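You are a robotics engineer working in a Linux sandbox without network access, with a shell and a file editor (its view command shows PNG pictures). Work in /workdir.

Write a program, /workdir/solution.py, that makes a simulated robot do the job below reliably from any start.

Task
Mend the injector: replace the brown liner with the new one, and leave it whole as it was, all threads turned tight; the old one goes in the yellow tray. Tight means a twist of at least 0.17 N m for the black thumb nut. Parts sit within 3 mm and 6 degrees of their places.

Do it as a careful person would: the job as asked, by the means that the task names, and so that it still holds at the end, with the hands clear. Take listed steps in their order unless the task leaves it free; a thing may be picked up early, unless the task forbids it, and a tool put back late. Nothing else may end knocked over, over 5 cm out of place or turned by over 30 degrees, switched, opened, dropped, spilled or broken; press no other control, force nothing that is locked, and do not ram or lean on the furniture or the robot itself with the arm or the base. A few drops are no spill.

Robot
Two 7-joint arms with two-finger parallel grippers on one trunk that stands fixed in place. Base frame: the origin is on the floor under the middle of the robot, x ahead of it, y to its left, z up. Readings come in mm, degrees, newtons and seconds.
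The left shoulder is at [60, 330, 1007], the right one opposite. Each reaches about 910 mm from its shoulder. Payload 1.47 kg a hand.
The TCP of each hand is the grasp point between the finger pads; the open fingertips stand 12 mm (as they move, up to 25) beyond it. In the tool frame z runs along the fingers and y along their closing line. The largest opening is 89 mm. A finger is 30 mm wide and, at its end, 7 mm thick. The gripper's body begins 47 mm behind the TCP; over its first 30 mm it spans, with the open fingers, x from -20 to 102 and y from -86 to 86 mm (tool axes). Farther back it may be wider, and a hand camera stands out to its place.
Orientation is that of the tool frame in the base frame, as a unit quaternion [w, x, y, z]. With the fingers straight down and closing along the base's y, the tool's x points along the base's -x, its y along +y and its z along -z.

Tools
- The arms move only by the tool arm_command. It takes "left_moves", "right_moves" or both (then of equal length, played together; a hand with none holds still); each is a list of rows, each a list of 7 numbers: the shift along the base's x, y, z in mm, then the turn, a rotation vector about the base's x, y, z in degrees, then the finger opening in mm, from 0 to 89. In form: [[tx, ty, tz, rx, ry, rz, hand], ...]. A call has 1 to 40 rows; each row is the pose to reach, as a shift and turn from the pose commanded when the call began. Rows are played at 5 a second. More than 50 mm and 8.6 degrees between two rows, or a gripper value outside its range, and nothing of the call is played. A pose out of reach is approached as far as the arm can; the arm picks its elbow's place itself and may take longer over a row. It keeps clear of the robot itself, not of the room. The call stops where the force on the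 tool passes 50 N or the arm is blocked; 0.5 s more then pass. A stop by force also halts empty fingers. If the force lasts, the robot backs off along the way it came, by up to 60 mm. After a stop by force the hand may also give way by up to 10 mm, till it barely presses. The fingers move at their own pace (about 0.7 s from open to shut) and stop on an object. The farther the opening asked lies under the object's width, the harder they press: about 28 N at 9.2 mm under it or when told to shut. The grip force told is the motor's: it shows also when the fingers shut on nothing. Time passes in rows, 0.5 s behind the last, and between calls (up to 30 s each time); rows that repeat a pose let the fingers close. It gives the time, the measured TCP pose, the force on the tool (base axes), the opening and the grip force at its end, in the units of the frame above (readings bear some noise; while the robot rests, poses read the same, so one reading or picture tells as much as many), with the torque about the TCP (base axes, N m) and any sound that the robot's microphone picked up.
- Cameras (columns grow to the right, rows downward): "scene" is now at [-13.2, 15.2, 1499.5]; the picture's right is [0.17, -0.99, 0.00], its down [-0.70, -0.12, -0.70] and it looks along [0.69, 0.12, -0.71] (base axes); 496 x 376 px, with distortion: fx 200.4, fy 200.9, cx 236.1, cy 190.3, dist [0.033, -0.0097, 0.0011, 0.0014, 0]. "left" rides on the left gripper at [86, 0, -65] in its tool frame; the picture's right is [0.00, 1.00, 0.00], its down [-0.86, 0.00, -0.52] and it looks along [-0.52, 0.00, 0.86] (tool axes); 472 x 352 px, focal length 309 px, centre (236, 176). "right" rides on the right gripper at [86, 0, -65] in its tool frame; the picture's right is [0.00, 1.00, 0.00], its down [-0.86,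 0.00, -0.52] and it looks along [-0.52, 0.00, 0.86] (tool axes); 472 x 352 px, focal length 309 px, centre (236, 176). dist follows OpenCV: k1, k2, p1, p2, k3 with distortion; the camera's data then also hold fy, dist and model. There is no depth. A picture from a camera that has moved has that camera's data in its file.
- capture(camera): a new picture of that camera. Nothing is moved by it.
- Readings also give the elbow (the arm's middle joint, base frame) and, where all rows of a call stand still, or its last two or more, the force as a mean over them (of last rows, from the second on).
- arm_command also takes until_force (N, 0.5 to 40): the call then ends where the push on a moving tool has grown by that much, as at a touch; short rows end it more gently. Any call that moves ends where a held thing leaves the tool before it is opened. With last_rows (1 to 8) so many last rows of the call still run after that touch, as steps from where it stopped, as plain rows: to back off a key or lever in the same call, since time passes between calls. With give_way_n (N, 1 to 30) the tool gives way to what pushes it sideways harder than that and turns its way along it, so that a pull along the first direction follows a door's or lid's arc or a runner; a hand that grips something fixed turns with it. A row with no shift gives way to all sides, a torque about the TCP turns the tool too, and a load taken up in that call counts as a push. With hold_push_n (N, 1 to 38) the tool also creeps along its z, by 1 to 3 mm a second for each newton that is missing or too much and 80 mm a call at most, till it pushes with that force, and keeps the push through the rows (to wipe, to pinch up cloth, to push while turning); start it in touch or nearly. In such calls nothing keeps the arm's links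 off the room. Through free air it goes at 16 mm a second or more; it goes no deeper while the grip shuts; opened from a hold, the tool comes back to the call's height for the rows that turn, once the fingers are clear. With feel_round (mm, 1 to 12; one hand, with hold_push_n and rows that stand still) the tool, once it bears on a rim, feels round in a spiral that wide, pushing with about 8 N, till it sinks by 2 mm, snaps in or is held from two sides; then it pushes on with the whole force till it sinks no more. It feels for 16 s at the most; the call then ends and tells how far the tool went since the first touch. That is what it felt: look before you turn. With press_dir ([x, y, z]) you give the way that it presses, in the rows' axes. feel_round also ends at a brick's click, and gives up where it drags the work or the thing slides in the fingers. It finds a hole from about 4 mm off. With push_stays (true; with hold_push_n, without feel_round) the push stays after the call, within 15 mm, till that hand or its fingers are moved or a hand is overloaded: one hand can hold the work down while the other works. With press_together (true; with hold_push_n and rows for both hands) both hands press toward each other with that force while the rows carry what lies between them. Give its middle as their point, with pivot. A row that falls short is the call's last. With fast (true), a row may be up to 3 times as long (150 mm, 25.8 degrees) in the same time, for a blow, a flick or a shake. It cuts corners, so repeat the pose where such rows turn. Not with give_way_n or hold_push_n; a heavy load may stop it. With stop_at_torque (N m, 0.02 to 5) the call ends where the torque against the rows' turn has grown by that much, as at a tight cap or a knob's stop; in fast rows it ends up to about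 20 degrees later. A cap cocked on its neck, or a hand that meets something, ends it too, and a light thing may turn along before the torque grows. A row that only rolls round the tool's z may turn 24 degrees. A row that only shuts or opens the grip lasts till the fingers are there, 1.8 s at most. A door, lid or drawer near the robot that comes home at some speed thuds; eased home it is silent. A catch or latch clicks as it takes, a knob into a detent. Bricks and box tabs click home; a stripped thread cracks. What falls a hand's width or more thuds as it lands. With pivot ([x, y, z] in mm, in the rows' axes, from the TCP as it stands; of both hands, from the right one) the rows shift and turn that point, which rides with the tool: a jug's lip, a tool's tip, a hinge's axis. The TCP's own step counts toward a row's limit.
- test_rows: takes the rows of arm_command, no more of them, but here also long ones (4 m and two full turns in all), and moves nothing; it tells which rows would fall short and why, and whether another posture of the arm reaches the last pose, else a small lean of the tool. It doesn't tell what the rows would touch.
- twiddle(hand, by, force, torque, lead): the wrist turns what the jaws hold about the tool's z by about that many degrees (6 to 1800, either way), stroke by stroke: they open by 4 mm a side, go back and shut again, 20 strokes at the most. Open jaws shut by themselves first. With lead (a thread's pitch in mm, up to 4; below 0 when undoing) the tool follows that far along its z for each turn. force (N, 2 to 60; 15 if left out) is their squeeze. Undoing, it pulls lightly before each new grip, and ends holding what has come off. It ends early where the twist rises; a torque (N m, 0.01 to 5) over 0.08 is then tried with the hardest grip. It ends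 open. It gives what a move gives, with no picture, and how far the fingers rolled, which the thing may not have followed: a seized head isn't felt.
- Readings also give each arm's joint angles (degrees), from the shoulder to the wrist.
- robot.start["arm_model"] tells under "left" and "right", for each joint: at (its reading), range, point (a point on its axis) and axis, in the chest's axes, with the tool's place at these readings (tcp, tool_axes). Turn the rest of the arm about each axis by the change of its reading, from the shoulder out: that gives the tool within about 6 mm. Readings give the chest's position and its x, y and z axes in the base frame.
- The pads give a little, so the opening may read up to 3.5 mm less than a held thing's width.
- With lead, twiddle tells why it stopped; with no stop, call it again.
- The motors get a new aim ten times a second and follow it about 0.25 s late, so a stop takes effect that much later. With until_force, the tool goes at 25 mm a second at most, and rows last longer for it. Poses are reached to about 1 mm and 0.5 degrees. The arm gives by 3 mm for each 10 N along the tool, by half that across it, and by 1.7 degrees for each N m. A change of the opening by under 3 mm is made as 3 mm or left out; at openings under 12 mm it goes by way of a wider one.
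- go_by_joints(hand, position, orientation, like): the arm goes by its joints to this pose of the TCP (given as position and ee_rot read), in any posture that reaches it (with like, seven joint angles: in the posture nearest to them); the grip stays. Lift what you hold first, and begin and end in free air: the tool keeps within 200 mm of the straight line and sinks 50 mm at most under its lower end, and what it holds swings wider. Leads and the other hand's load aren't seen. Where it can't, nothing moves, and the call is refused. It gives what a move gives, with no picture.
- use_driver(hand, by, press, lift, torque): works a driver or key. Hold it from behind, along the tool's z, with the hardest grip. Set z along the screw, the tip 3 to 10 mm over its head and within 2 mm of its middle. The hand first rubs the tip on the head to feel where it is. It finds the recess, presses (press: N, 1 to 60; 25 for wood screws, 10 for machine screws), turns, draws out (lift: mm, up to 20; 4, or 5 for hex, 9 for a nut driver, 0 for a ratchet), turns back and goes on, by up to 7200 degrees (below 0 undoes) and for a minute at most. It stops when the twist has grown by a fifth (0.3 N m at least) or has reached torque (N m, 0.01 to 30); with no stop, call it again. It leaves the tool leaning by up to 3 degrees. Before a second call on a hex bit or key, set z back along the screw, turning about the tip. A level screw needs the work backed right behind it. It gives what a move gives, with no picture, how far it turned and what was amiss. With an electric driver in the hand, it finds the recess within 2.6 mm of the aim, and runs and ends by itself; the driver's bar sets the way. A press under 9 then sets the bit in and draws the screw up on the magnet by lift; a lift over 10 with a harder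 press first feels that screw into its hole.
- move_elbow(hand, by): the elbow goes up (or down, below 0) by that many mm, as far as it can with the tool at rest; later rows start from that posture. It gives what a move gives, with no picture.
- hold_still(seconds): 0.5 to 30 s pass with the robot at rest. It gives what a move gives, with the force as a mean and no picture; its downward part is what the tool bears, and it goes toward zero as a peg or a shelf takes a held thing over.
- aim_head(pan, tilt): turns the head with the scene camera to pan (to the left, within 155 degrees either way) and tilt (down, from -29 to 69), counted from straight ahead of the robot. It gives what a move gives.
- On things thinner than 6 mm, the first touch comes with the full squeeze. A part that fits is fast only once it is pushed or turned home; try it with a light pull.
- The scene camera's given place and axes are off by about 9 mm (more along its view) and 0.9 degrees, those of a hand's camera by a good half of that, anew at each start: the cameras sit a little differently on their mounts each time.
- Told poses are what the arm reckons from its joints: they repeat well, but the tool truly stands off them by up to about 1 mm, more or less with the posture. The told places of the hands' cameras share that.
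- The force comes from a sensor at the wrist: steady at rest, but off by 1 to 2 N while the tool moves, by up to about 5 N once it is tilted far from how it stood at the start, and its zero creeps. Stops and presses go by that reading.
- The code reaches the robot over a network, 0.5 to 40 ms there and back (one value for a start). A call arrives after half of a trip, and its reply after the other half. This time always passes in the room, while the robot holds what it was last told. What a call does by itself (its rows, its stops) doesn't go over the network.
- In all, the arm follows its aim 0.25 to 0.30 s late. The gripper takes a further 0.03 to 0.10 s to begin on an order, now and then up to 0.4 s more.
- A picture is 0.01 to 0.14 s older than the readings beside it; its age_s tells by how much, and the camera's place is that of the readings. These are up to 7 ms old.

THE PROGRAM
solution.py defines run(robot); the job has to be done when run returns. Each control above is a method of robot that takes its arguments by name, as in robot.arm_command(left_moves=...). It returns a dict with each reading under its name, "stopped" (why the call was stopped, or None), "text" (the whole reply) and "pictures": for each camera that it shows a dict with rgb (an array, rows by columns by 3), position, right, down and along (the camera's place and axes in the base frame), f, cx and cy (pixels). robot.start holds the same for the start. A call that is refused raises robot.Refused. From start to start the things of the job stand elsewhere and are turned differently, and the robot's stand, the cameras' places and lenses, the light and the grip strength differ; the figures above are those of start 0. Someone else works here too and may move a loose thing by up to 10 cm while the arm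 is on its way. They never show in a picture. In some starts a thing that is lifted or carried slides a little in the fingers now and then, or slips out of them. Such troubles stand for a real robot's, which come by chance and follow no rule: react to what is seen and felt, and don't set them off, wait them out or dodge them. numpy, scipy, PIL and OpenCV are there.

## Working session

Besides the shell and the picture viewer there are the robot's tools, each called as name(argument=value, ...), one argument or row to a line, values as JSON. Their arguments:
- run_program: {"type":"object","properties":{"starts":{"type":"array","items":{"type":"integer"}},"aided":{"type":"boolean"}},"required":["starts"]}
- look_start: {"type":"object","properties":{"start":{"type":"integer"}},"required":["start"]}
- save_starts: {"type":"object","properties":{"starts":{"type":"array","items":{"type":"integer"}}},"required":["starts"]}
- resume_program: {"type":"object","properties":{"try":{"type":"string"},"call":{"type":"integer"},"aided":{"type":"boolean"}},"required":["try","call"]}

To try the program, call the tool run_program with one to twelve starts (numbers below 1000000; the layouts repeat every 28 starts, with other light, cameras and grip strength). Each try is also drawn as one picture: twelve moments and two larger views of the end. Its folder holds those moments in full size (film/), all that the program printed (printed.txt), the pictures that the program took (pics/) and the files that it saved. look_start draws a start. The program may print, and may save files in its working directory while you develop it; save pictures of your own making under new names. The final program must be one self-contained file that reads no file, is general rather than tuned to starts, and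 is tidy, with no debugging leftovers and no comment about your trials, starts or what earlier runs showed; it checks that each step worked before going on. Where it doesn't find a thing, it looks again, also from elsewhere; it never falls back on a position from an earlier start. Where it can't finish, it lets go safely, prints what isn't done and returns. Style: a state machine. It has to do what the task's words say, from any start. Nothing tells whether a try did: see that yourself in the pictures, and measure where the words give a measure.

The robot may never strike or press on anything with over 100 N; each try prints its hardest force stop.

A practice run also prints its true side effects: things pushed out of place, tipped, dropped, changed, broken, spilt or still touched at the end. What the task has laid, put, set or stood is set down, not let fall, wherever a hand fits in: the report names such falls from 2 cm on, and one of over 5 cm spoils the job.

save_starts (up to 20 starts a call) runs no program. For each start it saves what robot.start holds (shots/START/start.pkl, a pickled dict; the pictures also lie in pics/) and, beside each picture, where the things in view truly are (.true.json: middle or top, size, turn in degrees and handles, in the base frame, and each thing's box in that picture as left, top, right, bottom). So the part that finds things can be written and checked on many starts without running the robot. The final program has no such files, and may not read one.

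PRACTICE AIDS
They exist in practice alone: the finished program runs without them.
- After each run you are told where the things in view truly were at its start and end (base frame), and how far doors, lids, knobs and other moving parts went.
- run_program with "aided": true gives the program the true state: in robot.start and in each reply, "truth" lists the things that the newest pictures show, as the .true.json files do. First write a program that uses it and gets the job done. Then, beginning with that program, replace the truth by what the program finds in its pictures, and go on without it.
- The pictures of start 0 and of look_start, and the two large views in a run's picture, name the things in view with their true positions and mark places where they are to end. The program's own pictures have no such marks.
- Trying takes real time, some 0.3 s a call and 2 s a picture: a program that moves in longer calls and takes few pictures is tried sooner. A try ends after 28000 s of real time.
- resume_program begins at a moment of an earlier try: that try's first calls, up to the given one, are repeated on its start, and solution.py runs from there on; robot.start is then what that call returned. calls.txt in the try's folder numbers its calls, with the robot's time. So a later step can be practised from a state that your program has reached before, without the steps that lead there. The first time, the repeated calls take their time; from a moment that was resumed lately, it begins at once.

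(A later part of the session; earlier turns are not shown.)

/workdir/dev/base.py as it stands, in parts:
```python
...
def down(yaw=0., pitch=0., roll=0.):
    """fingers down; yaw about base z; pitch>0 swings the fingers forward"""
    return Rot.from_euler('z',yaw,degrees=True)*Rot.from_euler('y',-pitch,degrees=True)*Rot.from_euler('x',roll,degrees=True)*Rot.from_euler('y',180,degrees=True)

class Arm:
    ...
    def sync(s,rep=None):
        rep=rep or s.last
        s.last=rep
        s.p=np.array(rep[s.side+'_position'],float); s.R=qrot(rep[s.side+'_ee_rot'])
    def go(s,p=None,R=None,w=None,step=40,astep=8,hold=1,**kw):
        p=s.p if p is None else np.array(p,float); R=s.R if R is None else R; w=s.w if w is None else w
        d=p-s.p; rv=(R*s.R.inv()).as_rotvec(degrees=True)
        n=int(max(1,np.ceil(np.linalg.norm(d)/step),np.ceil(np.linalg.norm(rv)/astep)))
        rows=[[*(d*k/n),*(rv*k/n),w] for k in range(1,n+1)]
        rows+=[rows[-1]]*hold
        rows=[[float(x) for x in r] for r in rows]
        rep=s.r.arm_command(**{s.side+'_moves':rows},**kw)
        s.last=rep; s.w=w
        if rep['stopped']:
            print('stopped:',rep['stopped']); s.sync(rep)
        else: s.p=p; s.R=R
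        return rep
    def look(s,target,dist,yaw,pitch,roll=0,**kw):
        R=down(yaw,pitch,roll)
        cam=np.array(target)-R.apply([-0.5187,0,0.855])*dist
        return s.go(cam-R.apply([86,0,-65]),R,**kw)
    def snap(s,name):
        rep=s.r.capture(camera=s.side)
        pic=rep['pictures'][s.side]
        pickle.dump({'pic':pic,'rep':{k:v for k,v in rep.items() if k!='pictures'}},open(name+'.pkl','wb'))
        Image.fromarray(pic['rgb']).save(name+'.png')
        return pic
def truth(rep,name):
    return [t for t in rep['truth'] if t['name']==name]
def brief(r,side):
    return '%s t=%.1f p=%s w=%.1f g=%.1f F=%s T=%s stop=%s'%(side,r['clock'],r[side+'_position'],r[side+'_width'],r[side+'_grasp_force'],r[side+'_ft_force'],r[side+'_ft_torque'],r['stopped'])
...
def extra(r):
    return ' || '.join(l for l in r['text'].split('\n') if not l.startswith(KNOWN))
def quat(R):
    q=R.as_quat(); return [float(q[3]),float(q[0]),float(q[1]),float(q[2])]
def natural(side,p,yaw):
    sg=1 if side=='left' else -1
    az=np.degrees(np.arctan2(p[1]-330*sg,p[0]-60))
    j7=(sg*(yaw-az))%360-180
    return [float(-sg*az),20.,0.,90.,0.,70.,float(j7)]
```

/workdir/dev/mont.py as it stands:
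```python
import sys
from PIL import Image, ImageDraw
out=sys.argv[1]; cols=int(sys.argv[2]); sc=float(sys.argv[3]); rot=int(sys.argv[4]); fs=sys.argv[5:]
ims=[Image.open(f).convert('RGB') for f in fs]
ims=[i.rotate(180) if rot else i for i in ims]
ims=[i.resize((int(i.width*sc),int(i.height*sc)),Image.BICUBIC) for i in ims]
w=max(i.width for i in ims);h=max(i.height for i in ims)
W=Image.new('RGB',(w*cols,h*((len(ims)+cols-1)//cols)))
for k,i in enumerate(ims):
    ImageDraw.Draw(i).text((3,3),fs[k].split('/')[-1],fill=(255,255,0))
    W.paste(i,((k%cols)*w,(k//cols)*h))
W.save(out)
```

```bash
cd /workdir; cat $(ls -d runs/* | tail -1)/printed.txt
```

```text
left t=4.5 p=[519.5, 260.2, 949.2] w=88.9 g=0.1 F=[-0.2, 0.1, -0.2] T=[-0.01, -0.02, 0.0] stop=None [13.0, 0.3, -4.4, 119.5, 0.1, 60.4, -150.3] 
stopped: stopped in row 17 (left hand): the force on the tool changed by as much as was asked; the commanded pose now lies on the row's line, as far along as the tool got
89 left t=10.4 p=[520.6, 259.9, 761.6] w=88.9 g=0.1 F=[0.0, 0.0, 0.3] T=[-0.01, -0.01, 0.0] stop=stopped in row 17 (left hand): the force on the tool changed by as much as was asked; the commanded pose now lies on the row's line, as far along as the tool got left joints allow a turn about the tool's z of: [70.0, -360.0] || stopped in row 17 (left hand): the force on the tool changed by as much as was asked; the commanded pose now lies on the row's line, as far along as the tool got
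    left t=11.4 p=[520.6, 259.9, 761.6] w=88.9 g=0.2 F=[0.1, -0.1, 0.2] T=[0.0, 0.01, 0.0] stop=None
stopped: stopped in row 12 (left hand): the force on the tool changed by as much as was asked; the commanded pose now lies on the row's line, as far along as the tool got
60 left t=16.8 p=[520.1, 260.0, 770.6] w=59.8 g=0.8 F=[-0.1, -0.1, 0.2] T=[0.01, 0.0, 0.0] stop=stopped in row 12 (left hand): the force on the tool changed by as much as was asked; the commanded pose now lies on the row's line, as far along as the tool got left joints allow a turn about the tool's z of: [70.0, -360.0] || stopped in row 12 (left hand): the force on the tool changed by as much as was asked; the commanded pose now lies on the row's line, as far along as the tool got
    left t=17.8 p=[520.1, 259.9, 770.6] w=59.8 g=0.5 F=[-0.1, 0.0, 0.0] T=[0.0, 0.0, 0.01] stop=None
stopped: stopped in row 10 (left hand): the force on the tool changed by as much as was asked; the commanded pose now lies on the row's line, as far along as the tool got
40 left t=22.8 p=[520.2, 260.2, 773.7] w=39.9 g=0.2 F=[-0.4, 0.1, 0.8] T=[0.02, -0.01, 0.01] stop=stopped in row 10 (left hand): the force on the tool changed by as much as was asked; the commanded pose now lies on the row's line, as far along as the tool got left joints allow a turn about the tool's z of: [70.0, -360.0] || stopped in row 10 (left hand): the force on the tool changed by as much as was asked; the commanded pose now lies on the row's line, as far along as the tool got
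    left t=23.8 p=[520.2, 260.1, 773.7] w=39.9 g=0.3 F=[-0.4, 0.1, 0.7] T=[0.01, -0.03, 0.01] stop=None
stopped: stopped in row 10 (left hand): the force on the tool changed by as much as was asked; the commanded pose now lies on the row's line, as far along as the tool got
33 left t=28.8 p=[519.9, 259.8, 774.1] w=32.9 g=0.1 F=[-0.3, 0.2, 0.5] T=[-0.01, 0.01, 0.01] stop=stopped in row 10 (left hand): the force on the tool changed by as much as was asked; the commanded pose now lies on the row's line, as far along as the tool got left joints allow a turn about the tool's z of: [70.0, -360.0] || stopped in row 10 (left hand): the force on the tool changed by as much as was asked; the commanded pose now lies on the row's line, as far along as the tool got
    left t=29.8 p=[519.9, 259.8, 774.1] w=32.9 g=0.2 F=[-0.1, 0.0, 0.2] T=[0.0, 0.02, 0.0] stop=None
stopped: stopped in row 10 (left hand): the force on the tool changed by as much as was asked; the commanded pose now lies on the row's line, as far along as the tool got
25 left t=34.8 p=[519.7, 259.8, 774.6] w=24.8 g=0.3 F=[-0.1, 0.2, 0.5] T=[-0.01, 0.01, 0.0] stop=stopped in row 10 (left hand): the force on the tool changed by as much as was asked; the commanded pose now lies on the row's line, as far along as the tool got left joints allow a turn about the tool's z of: [70.0, -360.0] || stopped in row 10 (left hand): the force on the tool changed by as much as was asked; the commanded pose now lies on the row's line, as far along as the tool got
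    left t=35.8 p=[519.7, 259.8, 774.7] w=24.8 g=0.2 F=[0.0, 0.3, 0.2] T=[-0.02, 0.01, 0.0] stop=None
stopped: stopped in row 10 (left hand): the force on the tool changed by as much as was asked; the commanded pose now lies on the row's line, as far along as the tool got
14 left t=40.7 p=[520.2, 260.2, 774.7] w=14.0 g=0.1 F=[0.0, -0.2, 0.4] T=[0.02, 0.0, 0.0] stop=stopped in row 10 (left hand): the force on the tool changed by as much as was asked; the commanded pose now lies on the row's line, as far along as the tool got left joints allow a turn about the tool's z of: [70.0, -360.0] || stopped in row 10 (left hand): the force on the tool changed by as much as was asked; the commanded pose now lies on the row's line, as far along as the tool got
    left t=41.8 p=[520.1, 260.2, 774.7] w=14.0 g=0.0 F=[0.1, -0.3, 0.4] T=[0.04, 0.02, 0.01] stop=None
stopped: stopped in row 10 (left hand): the force on the tool changed by as much as was asked; the commanded pose now lies on the row's line, as far along as the tool got
6 left t=46.7 p=[519.8, 260.3, 774.7] w=5.9 g=0.0 F=[-0.2, 0.1, 0.5] T=[-0.01, 0.0, 0.0] stop=stopped in row 10 (left hand): the force on the tool changed by as much as was asked; the commanded pose now lies on the row's line, as far along as the tool got left joints allow a turn about the tool's z of: [70.0, -360.0] || stopped in row 10 (left hand): the force on the tool changed by as much as was asked; the commanded pose now lies on the row's line, as far along as the tool got
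    left t=47.7 p=[519.8, 260.2, 774.7] w=5.9 g=0.1 F=[0.0, 0.1, 0.2] T=[-0.02, 0.0, 0.0] stop=None
stopped: stopped in row 10 (left hand): the force on the tool changed by as much as was asked; the commanded pose now lies on the row's line, as far along as the tool got
0 left t=52.7 p=[519.7, 260.0, 773.8] w=0.0 g=22.4 F=[-0.2, 0.3, 0.2] T=[-0.03, 0.01, 0.0] stop=stopped in row 10 (left hand): the force on the tool changed by as much as was asked; the commanded pose now lies on the row's line, as far along as the tool got left joints allow a turn about the tool's z of: [70.0, -360.0] || stopped in row 10 (left hand): the force on the tool changed by as much as was asked; the commanded pose now lies on the row's line, as far along as the tool got
    left t=53.7 p=[519.7, 260.0, 773.8] w=0.0 g=22.6 F=[-0.3, 0.1, 0.2] T=[-0.03, -0.02, 0.01] stop=None
left t=59.1 p=[562.8, 157.2, 875.8] w=45.8 g=1.9 F=[-2.7, -0.9, 14.6] T=[-0.51, -0.14, -0.08] stop=None [9.3, 16.8, 10.1, 111.9, -2.9, 50.2, -138.8]
left t=111.0 p=[560.2, 161.5, 876.0] w=38.1 g=0.0 F=[-0.3, -0.3, 0.0] T=[0.03, -0.04, -0.01] stop=None fingers rolled: -720.0 || strokes: 5 [21.7, 16.8, -3.0, 111.1, 0.1, 52.3, 40.2]
['stopped', 'text', 'clock', 'left_position', 'left_ee_rot', 'left_ft_force', 'left_mean force', 'left_ft_torque', 'left_width', 'left_grasp_force', 'left_joint angles', 'left_elbow', 'right_position', 'right_ee_rot', 'right_ft_force', 'right_mean force', 'right_ft_torque', 'right_width', 'right_grasp_force', 'right_joint angles', 'right_elbow', 'chest position', 'chest axes', 'head pan, tilt', 'fingers rolled', 'strokes', 'truth', 'pictures']
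[{'name': 'black thumb nut', 'centre': [560.0, 161.0, 848.0], 'size': [25.0, 25.0, 20.0], 'yaw': -70.0, 'tilt': 0, 'foot_top_z': [838.0, 858.0]}, {'name': 'black thumb nut', 'centre': [592.0, 77.0, 846.0], 'size': [25.0, 25.0, 20.0], 'yaw': -69.0, 'tilt': 0, 'foot_top_z': [836.0, 856.0]}]
left t=175.1 p=[561.4, 162.2, 878.7] w=38.1 g=0.1 F=[0.0, 0.0, -0.4] T=[0.01, 0.01, 0.01] stop=None fingers rolled: -720.0 || strokes: 6 [17.9, 17.2, 1.1, 109.8, -1.9, 53.9, 42.1]
[{'name': 'black thumb nut', 'centre': [561.0, 162.0, 849.0], 'size': [25.0, 25.0, 20.0], 'yaw': -71.0, 'tilt': 0, 'foot_top_z': [839.0, 859.0]}, {'name': 'black thumb nut', 'centre': [592.0, 77.0, 846.0], 'size': [25.0, 25.0, 20.0], 'yaw': -70.0, 'tilt': 0, 'foot_top_z': [836.0, 856.0]}]
left t=241.3 p=[561.5, 162.6, 880.6] w=37.4 g=0.1 F=[-0.2, 0.2, -0.3] T=[-0.03, -0.03, 0.01] stop=None fingers rolled: -720.0 || strokes: 6 [16.8, 16.9, 2.2, 110.0, -2.2, 53.8, 42.8]
[{'name': 'black thumb nut', 'centre': [562.0, 162.0, 851.0], 'size': [25.0, 25.0, 20.0], 'yaw': -74.0, 'tilt': 0, 'foot_top_z': [841.0, 861.0]}, {'name': 'black thumb nut', 'centre': [592.0, 78.0, 846.0], 'size': [25.0, 25.0, 20.0], 'yaw': -70.0, 'tilt': 0, 'foot_top_z': [836.0, 856.0]}]
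left t=250.6 p=[561.3, 162.1, 885.4] w=24.8 g=27.7 F=[-0.1, -0.1, -0.5] T=[0.02, -0.02, 0.0] stop=it has come off its thread and is still held fingers rolled: -120.0 || strokes: 2 || stopped: it has come off its thread and is still held [30.5, 16.7, -12.6, 109.9, 3.0, 54.3, 159.1]
[{'name': 'black thumb nut', 'centre': [562.0, 162.0, 856.0], 'size': [25.0, 25.0, 20.0], 'yaw': 46.0, 'tilt': 2, 'foot_top_z': [845.0, 866.0]}, {'name': 'black thumb nut', 'centre': [592.0, 78.0, 846.0], 'size': [25.0, 25.0, 20.0], 'yaw': -70.0, 'tilt': 0, 'foot_top_z': [836.0, 856.0]}]
```

```bash
cd /workdir/runs/005_start9; python3 ../../dev/mont.py ../../tmp/a.png 3 1.4 1 w89.png w33.png w6.png above.png atnut.png tw4.png
```

```text
(no output)
```

View /workdir/tmp/a.png

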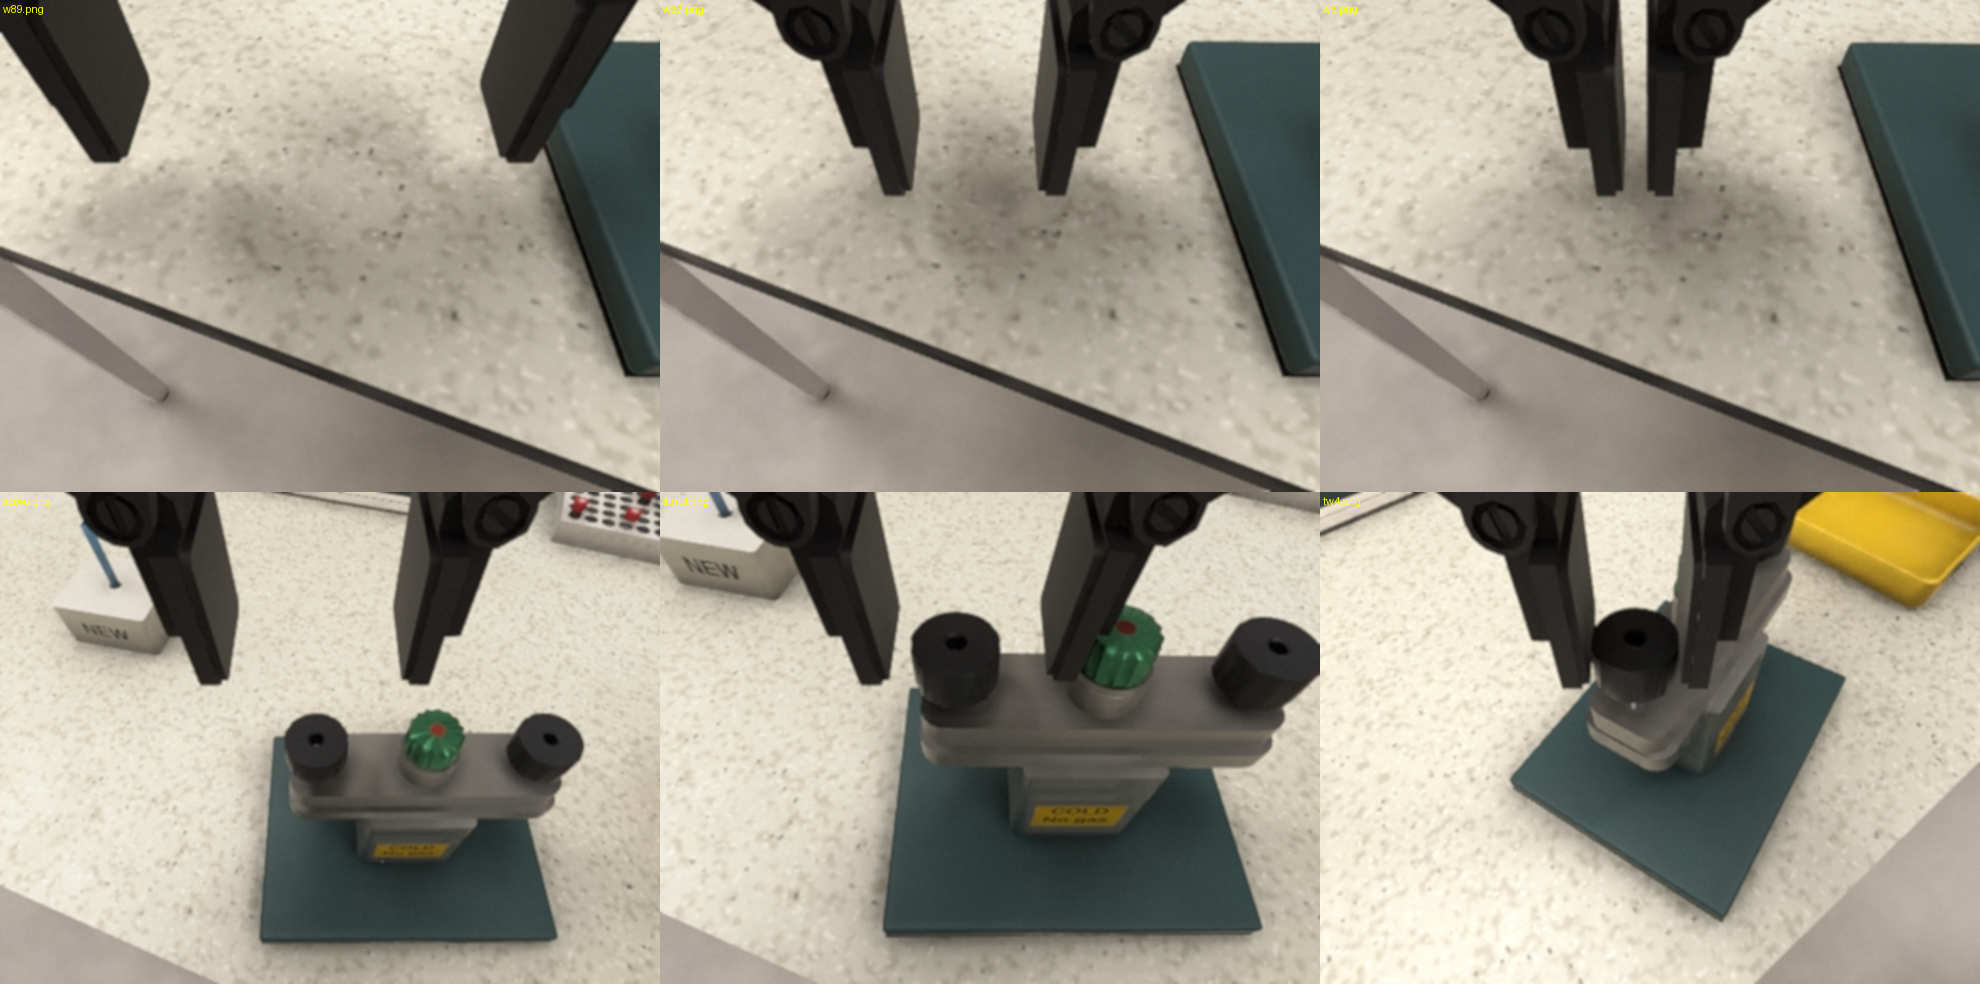

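View /workdir/runs/005_start9/film.png

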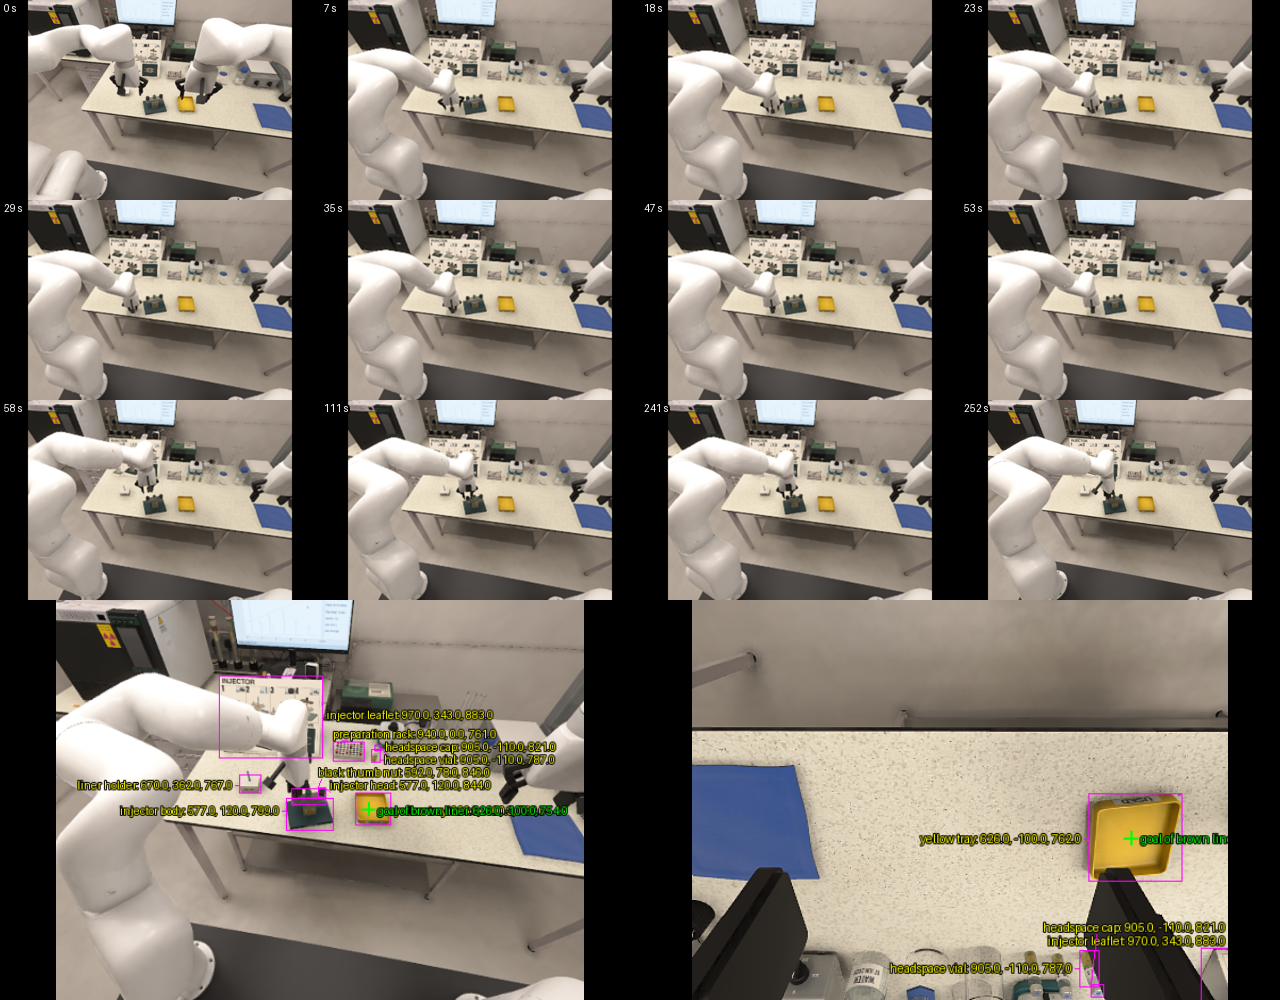

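```bash
cd /workdir
cat > dev/ortho.py <<'EOF'
import pickle,numpy as np,cv2
def proj(pic,P):
    d=P-pic['position']; z=d@pic['along']; x=d@pic['right']/z; y=d@pic['down']/z
    if 'dist' in pic:
        k1,k2,p1,p2,k3=pic['dist']; r2=x*x+y*y; g=1+k1*r2+k2*r2*r2
        x,y=x*g+2*p1*x*y+p2*(r2+2*x*x),y*g+p1*(r2+2*y*y)+2*p2*x*y
    return pic['cx']+pic['f']*x,pic['cy']+pic.get('fy',pic['f'])*y
if __name__=='__main__':
  X,Y=np.meshgrid(np.arange(1000,350,-3.),np.arange(650,-400,-3.),indexing='ij')
  P=np.stack([X,Y,X*0+750],-1)
  ims=[]
  for s in range(28):
    pic=pickle.load(open(f'shots/{s}/start.pkl','rb'))['pictures']['scene']
    u,v=proj(pic,P); im=cv2.remap(pic['rgb'],u.astype('f4'),v.astype('f4'),cv2.INTER_CUBIC)
    for sy,col in((330,(255,0,0)),(-330,(0,0,255))):
        cv2.circle(im,(int((650-sy)/3),int((1000-60)/3)),int(715/3),col,1)
    cv2.putText(im,str(s),(3,15),0,0.5,(255,0,255),2)
    ims.append(im)
  ims+=[ims[0]*0]*2
  W=np.vstack([np.hstack(ims[i*5:i*5+5]) for i in range(6)])
  cv2.imwrite('tmp/a.png',W[...,::-1])
EOF
python3 dev/ortho.py
```

```text
(no output)
```

View /workdir/tmp/a.png

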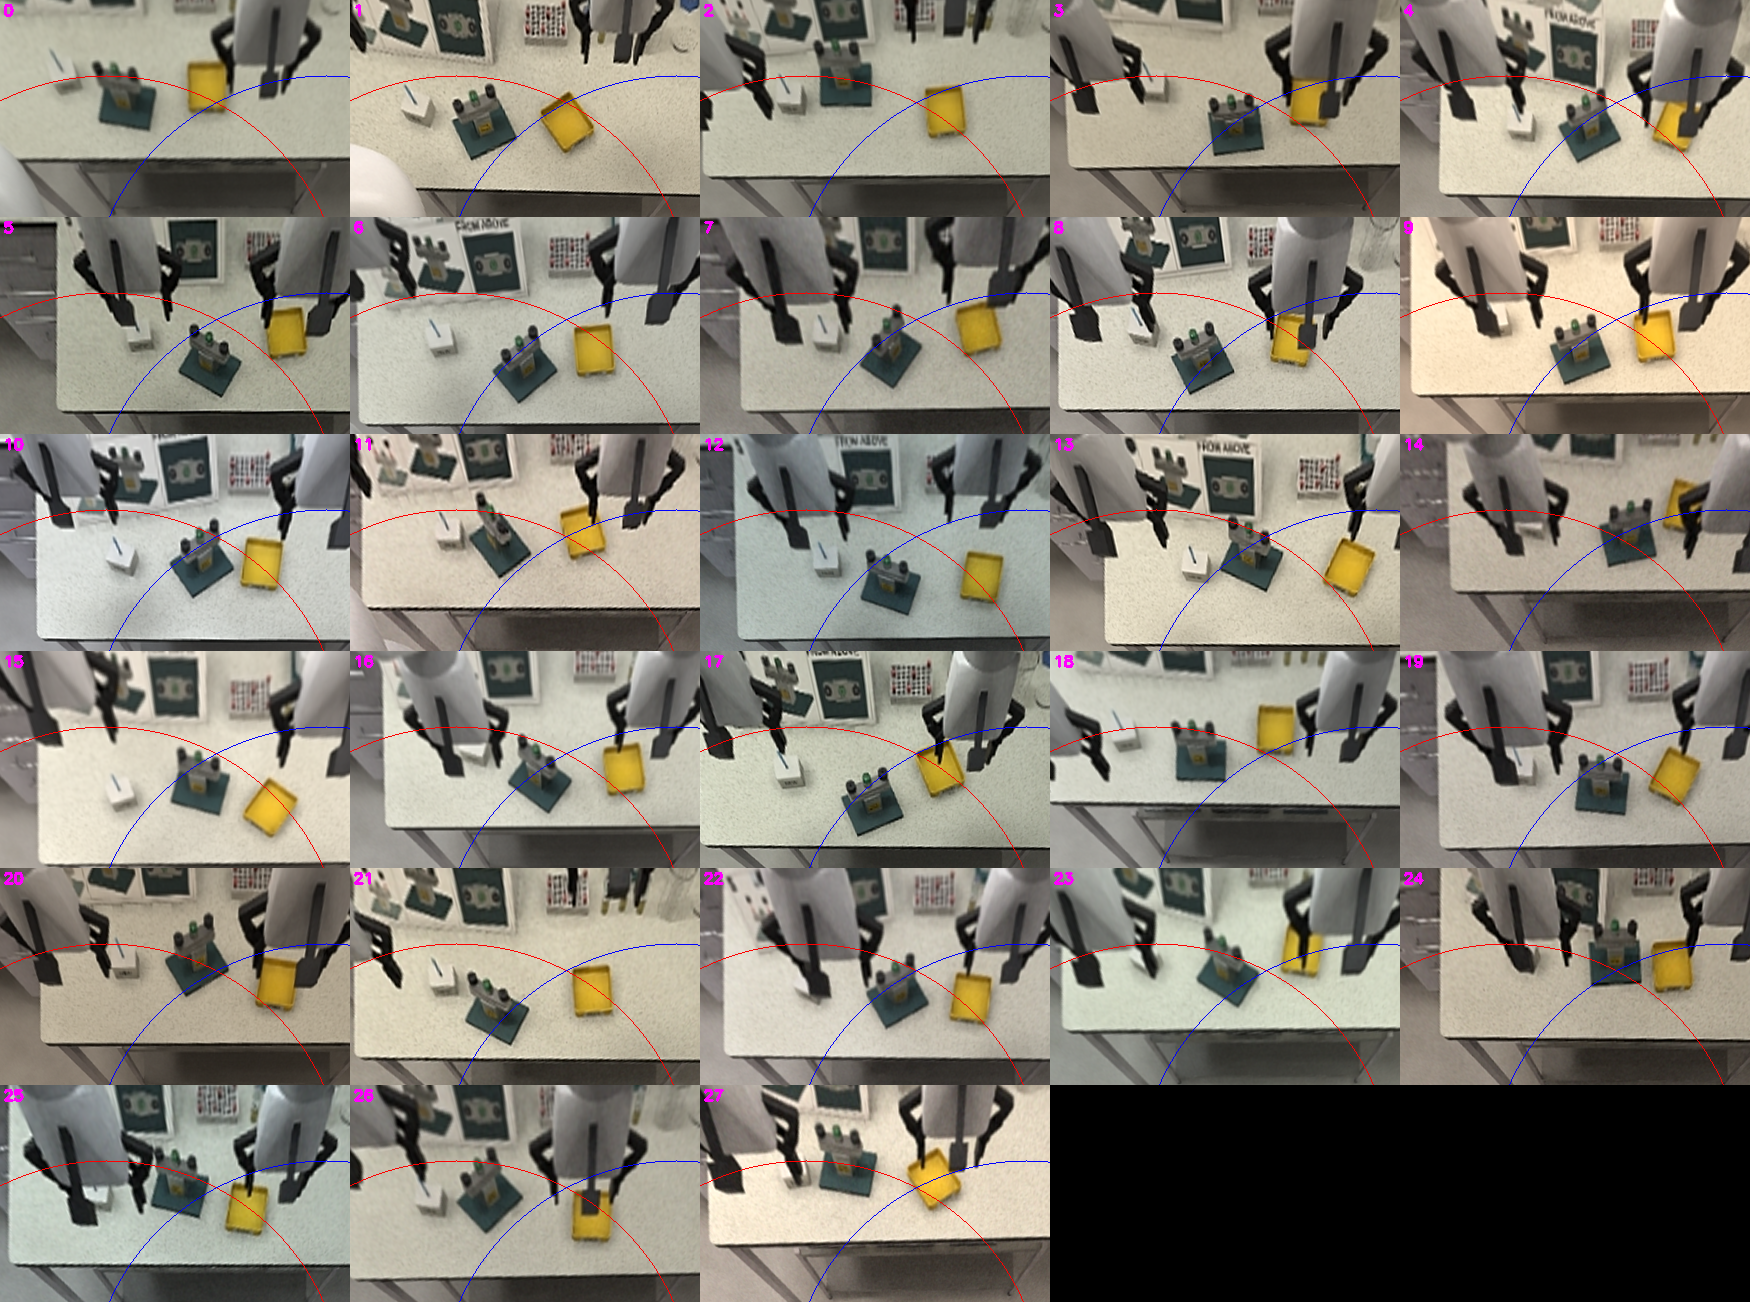

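```bash
cd /workdir
cat >> dev/base.py <<'EOF'
def tr(rep,names=None):
    return [(t['name'],t.get('centre'),t.get('size'),t.get('yaw'),t.get('tilt')) for t in rep['truth'] if any(n in t['name'] for n in (names or ['nut','head','liner','ring','body','seal','ferrule'])) and 'headspace' not in t['name']]
EOF
cat dev/base.py > solution.py; cat >> solution.py <<'EOF'
def run(robot):
    L=Arm(robot,'left'); Rr=Arm(robot,'right')
    b=truth(robot.start,'injector body')[0]; c=np.array(b['centre']); a=np.radians(b['yaw']); u=np.array([np.cos(a),np.sin(a),0])
    yaw=b['yaw']+90
    r=Rr.go([400,-350,1100])
    p=[520,200,1000]
    r=robot.go_by_joints(hand='left',position=p,orientation=quat(down(yaw)),like=natural('left',p,yaw)); L.sync(r)
    def orbit(tag,tgt,views,w=89):
        for i,(dy,pitch,dist) in enumerate(views):
            L.look(tgt,dist,yaw+dy,pitch,w=w,hold=3); L.snap('%s%d'%(tag,i))
        L.go([tgt[0],tgt[1],1000],down(yaw+90)); L.go(R=down(yaw))
        print(tag,tr(robot.hold_still(seconds=0.5)))
    V=[(0,0,200),(45,0,200),(90,0,200),(135,0,200),(180,0,200),(225,0,200),(270,0,200),(180,-30,200),(90,-30,200),(0,30,190)]
    orbit('A',[c[0],c[1],820],V)
    def touch(z,f=2):
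        r=L.go([L.p[0],L.p[1],z],step=2,until_force=f); print('touch',brief(r,'left')[:110]); return r
    for k,(sg,park) in enumerate([(-1,[530,270]),(1,[530,320])]):
        n=c+sg*45*u
        L.go([n[0],n[1],930],down(yaw+200),w=36)
        r=L.go([n[0],n[1],871],hold=2); L.snap('atnut%d'%k); print(brief(r,'left'))
        r=L.go(w=0,hold=2); print(brief(r,'left'))
        for i in range(6):
            r=L.go(R=Rot.from_euler('z',3,degrees=True)*L.R,hold=2); print('  ',r['left_ft_torque'],r['left_ft_force'])
        r=robot.twiddle(hand='left',by=-1800,lead=-0.8,force=30); print(brief(r,'left'),extra(r))
        for j in range(3):
            if r['left_grasp_force']>3: break
            r=robot.twiddle(hand='left',by=-1800,lead=-0.8,force=30); print(brief(r,'left'),extra(r))
        L.sync(r); L.w=0; print(tr(r))
        L.go(L.p+[0,0,35],step=10); L.snap('nutup%d'%k)
        L.go([*park,910],down(yaw)); L.go([*park,810]); L.snap('nuthand%d'%k); touch(770)
        L.go(w=40,hold=3); L.go([*park,830]); L.snap('nutdown%d'%k); print(tr(robot.hold_still(seconds=0.5))); L.go([*park,930])
    orbit('B',[c[0],c[1],820],V[:1]+V[2:3]+V[4:5]+V[7:8])
    c=np.array(truth(robot.hold_still(seconds=0.5),'injector body')[0]['centre'])
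    L.go([c[0],c[1],930],down(yaw+90),w=45)
    L.go([c[0],c[1],852.5],step=15); r=L.go(w=0,hold=3); print('head',brief(r,'left')); L.snap('headgrip')
    for i in range(5):
        r=L.go(L.p+[0,0,7],step=3); print(brief(r,'left'))
    L.snap('headup'); L.go(L.p+[0,0,30]); L.go([600,270,917]); L.go([600,270,800]); L.snap('headhand'); touch(765)
    L.go(w=50,hold=3); L.go([600,270,950]); print(tr(robot.hold_still(seconds=0.5)))
    orbit('H',[600,270,770],[(0,0,200),(90,0,200),(180,0,200),(180,-30,200)])
    orbit('C',[c[0],c[1],830],[(0,0,150),(45,0,150),(90,0,150),(180,0,150),(270,0,150),(180,-30,170),(90,-30,170),(0,45,170)])
EOF
```

```text
(no output)
```

run_program(
  starts=[9],
  aided=true,
)

```text
start 9: the program ran to its end; ended at 341 s after 131 calls; force stops 0; side effects: none; picture: runs/006_start9/film.png
truly, at the start (base frame, mm): injector body middle [576.0, 119.0, 799.0], turned -69.0 degrees; new liner middle [670.0, 362.0, 793.0], turned -82.0 degrees; injector head middle [576.0, 119.0, 844.0], turned -69.0 degrees; black thumb nut middle [560.0, 161.0, 846.0], turned -69.0 degrees; black thumb nut middle [592.0, 77.0, 846.0], turned -69.0 degrees; split scrap top [626.0, -100.0, 754.0], turned -82.0 degrees; yellow tray middle [626.0, -100.0, 762.0], turned -82.0 degrees; liner holder middle [670.0, 362.0, 767.0], turned -82.0 degrees
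truly, at the end (base frame, mm): injector body middle [583.0, 154.0, 799.0], turned -76.0 degrees; new liner middle [670.0, 362.0, 793.0], turned -82.0 degrees; injector head middle [583.0, 154.0, 844.0], turned -76.0 degrees; black thumb nut middle [531.0, 319.0, 760.0], turned 6.0 degrees; black thumb nut middle [594.0, 110.0, 846.0], turned -76.0 degrees; split scrap top [626.0, -100.0, 754.0], turned -82.0 degrees; yellow tray middle [626.0, -100.0, 762.0], turned -82.0 degrees; liner holder middle [670.0, 362.0, 767.0], turned -82.0 degrees
.0, 30.0, 36.0], -72.0, 0), ('black thumb nut', [531.0, 319.0, 760.0], [25.0, 25.0, 20.0], 6.0, 0), ('black thumb nut', [594.0, 82.0, 846.0], [25.0, 25.0, 20.0], -72.0, 0), ('liner holder', [670.0, 362.0, 767.0], [70.0, 60.0, 35.0], -82.0, 0)]
head left t=276.8 p=[583.0, 162.8, 864.7] w=4.5 g=26.3 F=[-2.9, -2.6, 12.4] T=[0.02, -0.02, 0.0] stop=None
left t=278.3 p=[583.0, 162.8, 864.7] w=4.5 g=26.7 F=[0.0, -3.6, 1.3] T=[0.0, -0.16, 0.0] stop=None
left t=279.7 p=[582.3, 163.6, 864.7] w=4.5 g=26.5 F=[0.7, -3.2, -9.6] T=[-0.11, -0.23, -0.05] stop=None
left t=281.0 p=[582.5, 165.0, 872.4] w=4.5 g=26.7 F=[-0.4, -2.2, -15.0] T=[-0.1, -0.21, -0.05] stop=None
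left t=282.4 p=[582.2, 165.1, 880.0] w=4.5 g=26.1 F=[-0.1, -1.4, -15.1] T=[-0.04, -0.2, -0.04] stop=None
left t=283.7 p=[582.8, 165.2, 886.4] w=4.5 g=26.6 F=[-0.9, -1.2, -15.7] T=[-0.09, -0.2, -0.05] stop=None
stopped: stopped in row 2 (left hand): the held thing left the tool; the commanded pose is now the measured one
stopped: stopped in row 11 (left hand): the force on the tool changed by as much as was asked; the commanded pose now lies on the row's line, as far along as the tool got
touch left t=290.4 p=[599.8, 270.6, 783.1] w=0.0 g=22.4 F=[-1.1, 0.6, -0.5] T=[0.03, -0.13, -0.07] stop=stopped in r
[('injector body', [583.0, 154.0, 799.0], [150.0, 120.0, 99.0], -76.0, 0), ('injector head', [583.0, 154.0, 844.0], [112.0, 30.0, 36.0], -76.0, 0), ('black thumb nut', [531.0, 319.0, 760.0], [25.0, 25.0, 20.0], 6.0, 0), ('black thumb nut', [594.0, 110.0, 846.0], [25.0, 25.0, 20.0], -76.0, 0), ('liner holder', [670.0, 362.0, 767.0], [70.0, 60.0, 35.0], -82.0, 0)]
H [('injector body', [583.0, 154.0, 799.0], [150.0, 120.0, 99.0], -76.0, 0), ('new liner', [670.0, 362.0, 793.0], [6.0, 6.0, 78.0], -82.0, 0), ('injector head', [583.0, 154.0, 844.0], [112.0, 30.0, 36.0], -76.0, 0), ('black thumb nut', [531.0, 319.0, 760.0], [25.0, 25.0, 20.0], 6.0, 0), ('black thumb nut', [594.0, 110.0, 846.0], [25.0, 25.0, 20.0], -76.0, 0), ('liner holder', [670.0, 362.0, 767.0], [70.0, 60.0, 35.0], -82.0, 0)]
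C [('injector body', [583.0, 154.0, 799.0], [150.0, 120.0, 99.0], -76.0, 0), ('new liner', [670.0, 362.0, 793.0], [6.0, 6.0, 78.0], -82.0, 0), ('injector head', [583.0, 154.0, 844.0], [112.0, 30.0, 36.0], -76.0, 0), ('black thumb nut', [531.0, 319.0, 760.0], [25.0, 25.0, 20.0], 6.0, 0), ('black thumb nut', [594.0, 110.0, 846.0], [25.0, 25.0, 20.0], -76.0, 0), ('liner holder', [670.0, 362.0, 767.0], [70.0, 60.0, 35.0], -82.0, 0)]
```

```bash
cd /workdir; cat $(ls -d runs/* | tail -1)/printed.txt | cut -c1-420 | grep -v '^stopped: stopped in row'
```

```text
A [('injector body', [576.0, 119.0, 799.0], [150.0, 120.0, 99.0], -69.0, 0), ('new liner', [670.0, 362.0, 793.0], [6.0, 6.0, 78.0], -82.0, 0), ('injector head', [576.0, 119.0, 844.0], [112.0, 30.0, 36.0], -69.0, 0), ('black thumb nut', [560.0, 161.0, 846.0], [25.0, 25.0, 20.0], -69.0, 0), ('black thumb nut', [592.0, 77.0, 846.0], [25.0, 25.0, 20.0], -69.0, 0), ('liner holder', [670.0, 362.0, 767.0], [70.0, 60.0, 35.0
left t=44.6 p=[567.0, 141.0, 905.8] w=36.0 g=0.0 F=[-0.1, 0.1, -0.1] T=[-0.02, 0.0, -0.01] stop=None
left t=46.2 p=[567.1, 140.8, 905.7] w=0.0 g=21.6 F=[-0.2, -0.1, 0.1] T=[0.0, -0.03, -0.01] stop=None
   [-0.07, -0.02, -0.01] [-0.2, 0.5, -0.1]
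   [-0.05, -0.01, 0.0] [-0.1, 0.2, 0.0]
   [-0.06, 0.02, 0.0] [0.1, 0.3, 0.0]
   [-0.05, -0.03, 0.0] [-0.3, 0.3, 0.1]
   [-0.05, -0.01, 0.0] [-0.1, 0.2, -0.1]
   [-0.03, -0.04, -0.01] [-0.4, 0.1, -0.2]
left t=55.2 p=[567.2, 140.9, 905.0] w=0.0 g=22.1 F=[-0.4, 0.1, -0.1] T=[-0.03, -0.05, -0.01] stop=the jaws are shut, and hold nothing fingers rolled: 0.0 || strokes: 0 || stopped: the jaws are shut, and hold nothing
[('injector body', [576.0, 119.0, 799.0], [150.0, 120.0, 99.0], -69.0, 0), ('injector head', [576.0, 119.0, 844.0], [112.0, 30.0, 36.0], -69.0, 0), ('black thumb nut', [560.0, 161.0, 846.0], [25.0, 25.0, 20.0], -69.0, 0), ('black thumb nut', [592.0, 77.0, 846.0], [25.0, 25.0, 20.0], -69.0, 0), ('liner holder', [670.0, 362.0, 767.0], [70.0, 60.0, 35.0], -82.0, 0)]
touch left t=65.3 p=[530.4, 269.7, 774.1] w=0.0 g=21.6 F=[-0.6, 0.0, 0.3] T=[0.01, -0.06, 0.0] stop=stopped in row 2
[('injector body', [576.0, 119.0, 799.0], [150.0, 120.0, 99.0], -69.0, 0), ('injector head', [576.0, 119.0, 844.0], [112.0, 30.0, 36.0], -69.0, 0), ('black thumb nut', [560.0, 161.0, 846.0], [25.0, 25.0, 20.0], -69.0, 0), ('black thumb nut', [592.0, 77.0, 846.0], [25.0, 25.0, 20.0], -69.0, 0), ('liner holder', [670.0, 362.0, 767.0], [70.0, 60.0, 35.0], -82.0, 0)]
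left t=74.9 p=[559.3, 174.6, 869.0] w=36.4 g=1.6 F=[-2.3, -2.0, -0.2] T=[-0.01, 0.02, -0.02] stop=None
left t=76.6 p=[558.1, 174.3, 869.5] w=24.5 g=27.7 F=[-4.7, -1.8, 1.1] T=[-0.06, 0.09, -0.08] stop=None
   [0.02, 0.07, -0.11] [-5.4, -0.5, 0.2]
   [0.03, 0.03, -0.04] [-5.5, -0.2, 0.0]
   [-0.09, 0.18, -0.09] [-6.2, -0.1, 0.6]
   [-0.05, 0.19, -0.09] [-6.2, -0.7, 0.6]
   [-0.06, 0.14, -0.09] [-5.3, -1.5, 0.3]
   [-0.12, 0.16, -0.06] [-4.1, -1.2, -0.3]
left t=150.1 p=[566.0, 168.2, 871.8] w=36.4 g=0.1 F=[0.0, -0.3, -0.3] T=[0.03, 0.0, -0.01] stop=None fingers rolled: -1030.0 || strokes: 6
left t=225.3 p=[566.2, 168.4, 873.3] w=37.1 g=0.0 F=[0.0, -0.1, -0.2] T=[0.03, -0.02, 0.0] stop=None fingers rolled: -940.0 || strokes: 6
left t=242.4 p=[566.3, 168.4, 878.5] w=24.1 g=28.0 F=[0.0, -0.2, -0.7] T=[0.04, 0.01, 0.01] stop=it has come off its thread and is still held fingers rolled: -190.0 || strokes: 2 || stopped: it has come off its thread and is still held
[('injector body', [580.0, 125.0, 799.0], [150.0, 120.0, 99.0], -72.0, 0), ('injector head', [580.0, 125.0, 844.0], [112.0, 30.0, 36.0], -72.0, 0), ('black thumb nut', [566.0, 168.0, 856.0], [25.0, 25.0, 20.0], -54.0, 0), ('black thumb nut', [594.0, 82.0, 846.0], [25.0, 25.0, 20.0], -72.0, 0), ('liner holder', [670.0, 362.0, 767.0], [70.0, 60.0, 35.0], -82.0, 0)]
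touch left t=251.6 p=[530.6, 320.1, 783.3] w=24.1 g=28.5 F=[-0.1, -0.1, 0.1] T=[0.01, -0.02, 0.01] stop=stopped in r
[('injector body', [580.0, 125.0, 799.0], [150.0, 120.0, 99.0], -72.0, 0), ('injector head', [580.0, 125.0, 844.0], [112.0, 30.0, 36.0], -72.0, 0), ('black thumb nut', [531.0, 319.0, 760.0], [25.0, 25.0, 20.0], 6.0, 0), ('black thumb nut', [594.0, 82.0, 846.0], [25.0, 25.0, 20.0], -72.0, 0), ('liner holder', [670.0, 362.0, 767.0], [70.0, 60.0, 35.0], -82.0, 0)]
B [('injector body', [580.0, 125.0, 799.0], [150.0, 120.0, 99.0], -72.0, 0), ('injector head', [580.0, 125.0, 844.0], [112.0, 30.0, 36.0], -72.0, 0), ('black thumb nut', [531.0, 319.0, 760.0], [25.0, 25.0, 20.0], 6.0, 0), ('black thumb nut', [594.0, 82.0, 846.0], [25.0, 25.0, 20.0], -72.0, 0), ('liner holder', [670.0, 362.0, 767.0], [70.0, 60.0, 35.0], -82.0, 0)]
head left t=276.8 p=[583.0, 162.8, 864.7] w=4.5 g=26.3 F=[-2.9, -2.6, 12.4] T=[0.02, -0.02, 0.0] stop=None
left t=278.3 p=[583.0, 162.8, 864.7] w=4.5 g=26.7 F=[0.0, -3.6, 1.3] T=[0.0, -0.16, 0.0] stop=None
left t=279.7 p=[582.3, 163.6, 864.7] w=4.5 g=26.5 F=[0.7, -3.2, -9.6] T=[-0.11, -0.23, -0.05] stop=None
left t=281.0 p=[582.5, 165.0, 872.4] w=4.5 g=26.7 F=[-0.4, -2.2, -15.0] T=[-0.1, -0.21, -0.05] stop=None
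left t=282.4 p=[582.2, 165.1, 880.0] w=4.5 g=26.1 F=[-0.1, -1.4, -15.1] T=[-0.04, -0.2, -0.04] stop=None
left t=283.7 p=[582.8, 165.2, 886.4] w=4.5 g=26.6 F=[-0.9, -1.2, -15.7] T=[-0.09, -0.2, -0.05] stop=None
touch left t=290.4 p=[599.8, 270.6, 783.1] w=0.0 g=22.4 F=[-1.1, 0.6, -0.5] T=[0.03, -0.13, -0.07] stop=stopped in r
[('injector body', [583.0, 154.0, 799.0], [150.0, 120.0, 99.0], -76.0, 0), ('injector head', [583.0, 154.0, 844.0], [112.0, 30.0, 36.0], -76.0, 0), ('black thumb nut', [531.0, 319.0, 760.0], [25.0, 25.0, 20.0], 6.0, 0), ('black thumb nut', [594.0, 110.0, 846.0], [25.0, 25.0, 20.0], -76.0, 0), ('liner holder', [670.0, 362.0, 767.0], [70.0, 60.0, 35.0], -82.0, 0)]
H [('injector body', [583.0, 154.0, 799.0], [150.0, 120.0, 99.0], -76.0, 0), ('new liner', [670.0, 362.0, 793.0], [6.0, 6.0, 78.0], -82.0, 0), ('injector head', [583.0, 154.0, 844.0], [112.0, 30.0, 36.0], -76.0, 0), ('black thumb nut', [531.0, 319.0, 760.0], [25.0, 25.0, 20.0], 6.0, 0), ('black thumb nut', [594.0, 110.0, 846.0], [25.0, 25.0, 20.0], -76.0, 0), ('liner holder', [670.0, 362.0, 767.0], [70.0, 60.0, 35.0]
C [('injector body', [583.0, 154.0, 799.0], [150.0, 120.0, 99.0], -76.0, 0), ('new liner', [670.0, 362.0, 793.0], [6.0, 6.0, 78.0], -82.0, 0), ('injector head', [583.0, 154.0, 844.0], [112.0, 30.0, 36.0], -76.0, 0), ('black thumb nut', [531.0, 319.0, 760.0], [25.0, 25.0, 20.0], 6.0, 0), ('black thumb nut', [594.0, 110.0, 846.0], [25.0, 25.0, 20.0], -76.0, 0), ('liner holder', [670.0, 362.0, 767.0], [70.0, 60.0, 35.0]
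```

```bash
cd /workdir
python3 - <<'EOF'
s=open('/workdir/dev/base.py').read()
s=s.replace("""        else: s.p=p; s.R=R
""","""        else:
            s.p=p; s.R=R
            if 'out of reach' in rep['text']:
                print('SHORT',[l for l in rep['text'].split('\\n') if 'out of reach' in l]); s.sync(rep)
            e=np.array(rep[s.side+'_position'])-s.p
            if np.linalg.norm(e)>1.5: print('off by',e.round(1),rep[s.side+'_ft_force'])
""").replace("print('stopped:',rep['stopped']); s.sync(rep)","print('stopped:',rep['stopped'][:70]); s.sync(rep)")
open('/workdir/dev/base.py','w').write(s)
s=open('/workdir/solution.py').read()
body=s[s.index('def run(robot)'):]
body=body.replace("V=[(0,0,200),(45,0,200),(90,0,200),(135,0,200),(180,0,200),(225,0,200),(270,0,200),(180,-30,200),(90,-30,200),(0,30,190)]","V=[(0,0,200),(45,0,200),(90,0,200),(135,0,200),(180,0,200),(225,0,200),(270,0,200),(180,-30,200),(90,-30,200),(0,30,190)]")
body=body.replace("        print(tag,tr(robot.hold_still(seconds=0.5)))\n","        print(tag,tr(robot.hold_still(seconds=0.5),['brown','ring','seal','ferrule','body']))\n")
body=body.replace("L.go([n[0],n[1],930],down(yaw+200),w=36)","L.go([n[0],n[1],930],down(yaw+100),w=36); L.go(R=down(yaw+200))")
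body=body.replace("L.go([*park,910],down(yaw));","L.go([*park,910]); L.go(R=down(yaw+100)); L.go(R=down(yaw));")
body=body.replace("print(tr(r))","print(tr(r,['nut','body']))").replace("print(tr(robot.hold_still(seconds=0.5)))","print(tr(robot.hold_still(seconds=0.5),['nut','head']))")
open('/workdir/solution.py','w').write(open('/workdir/dev/base.py').read()+body)
EOF
```

```text
(no output)
```

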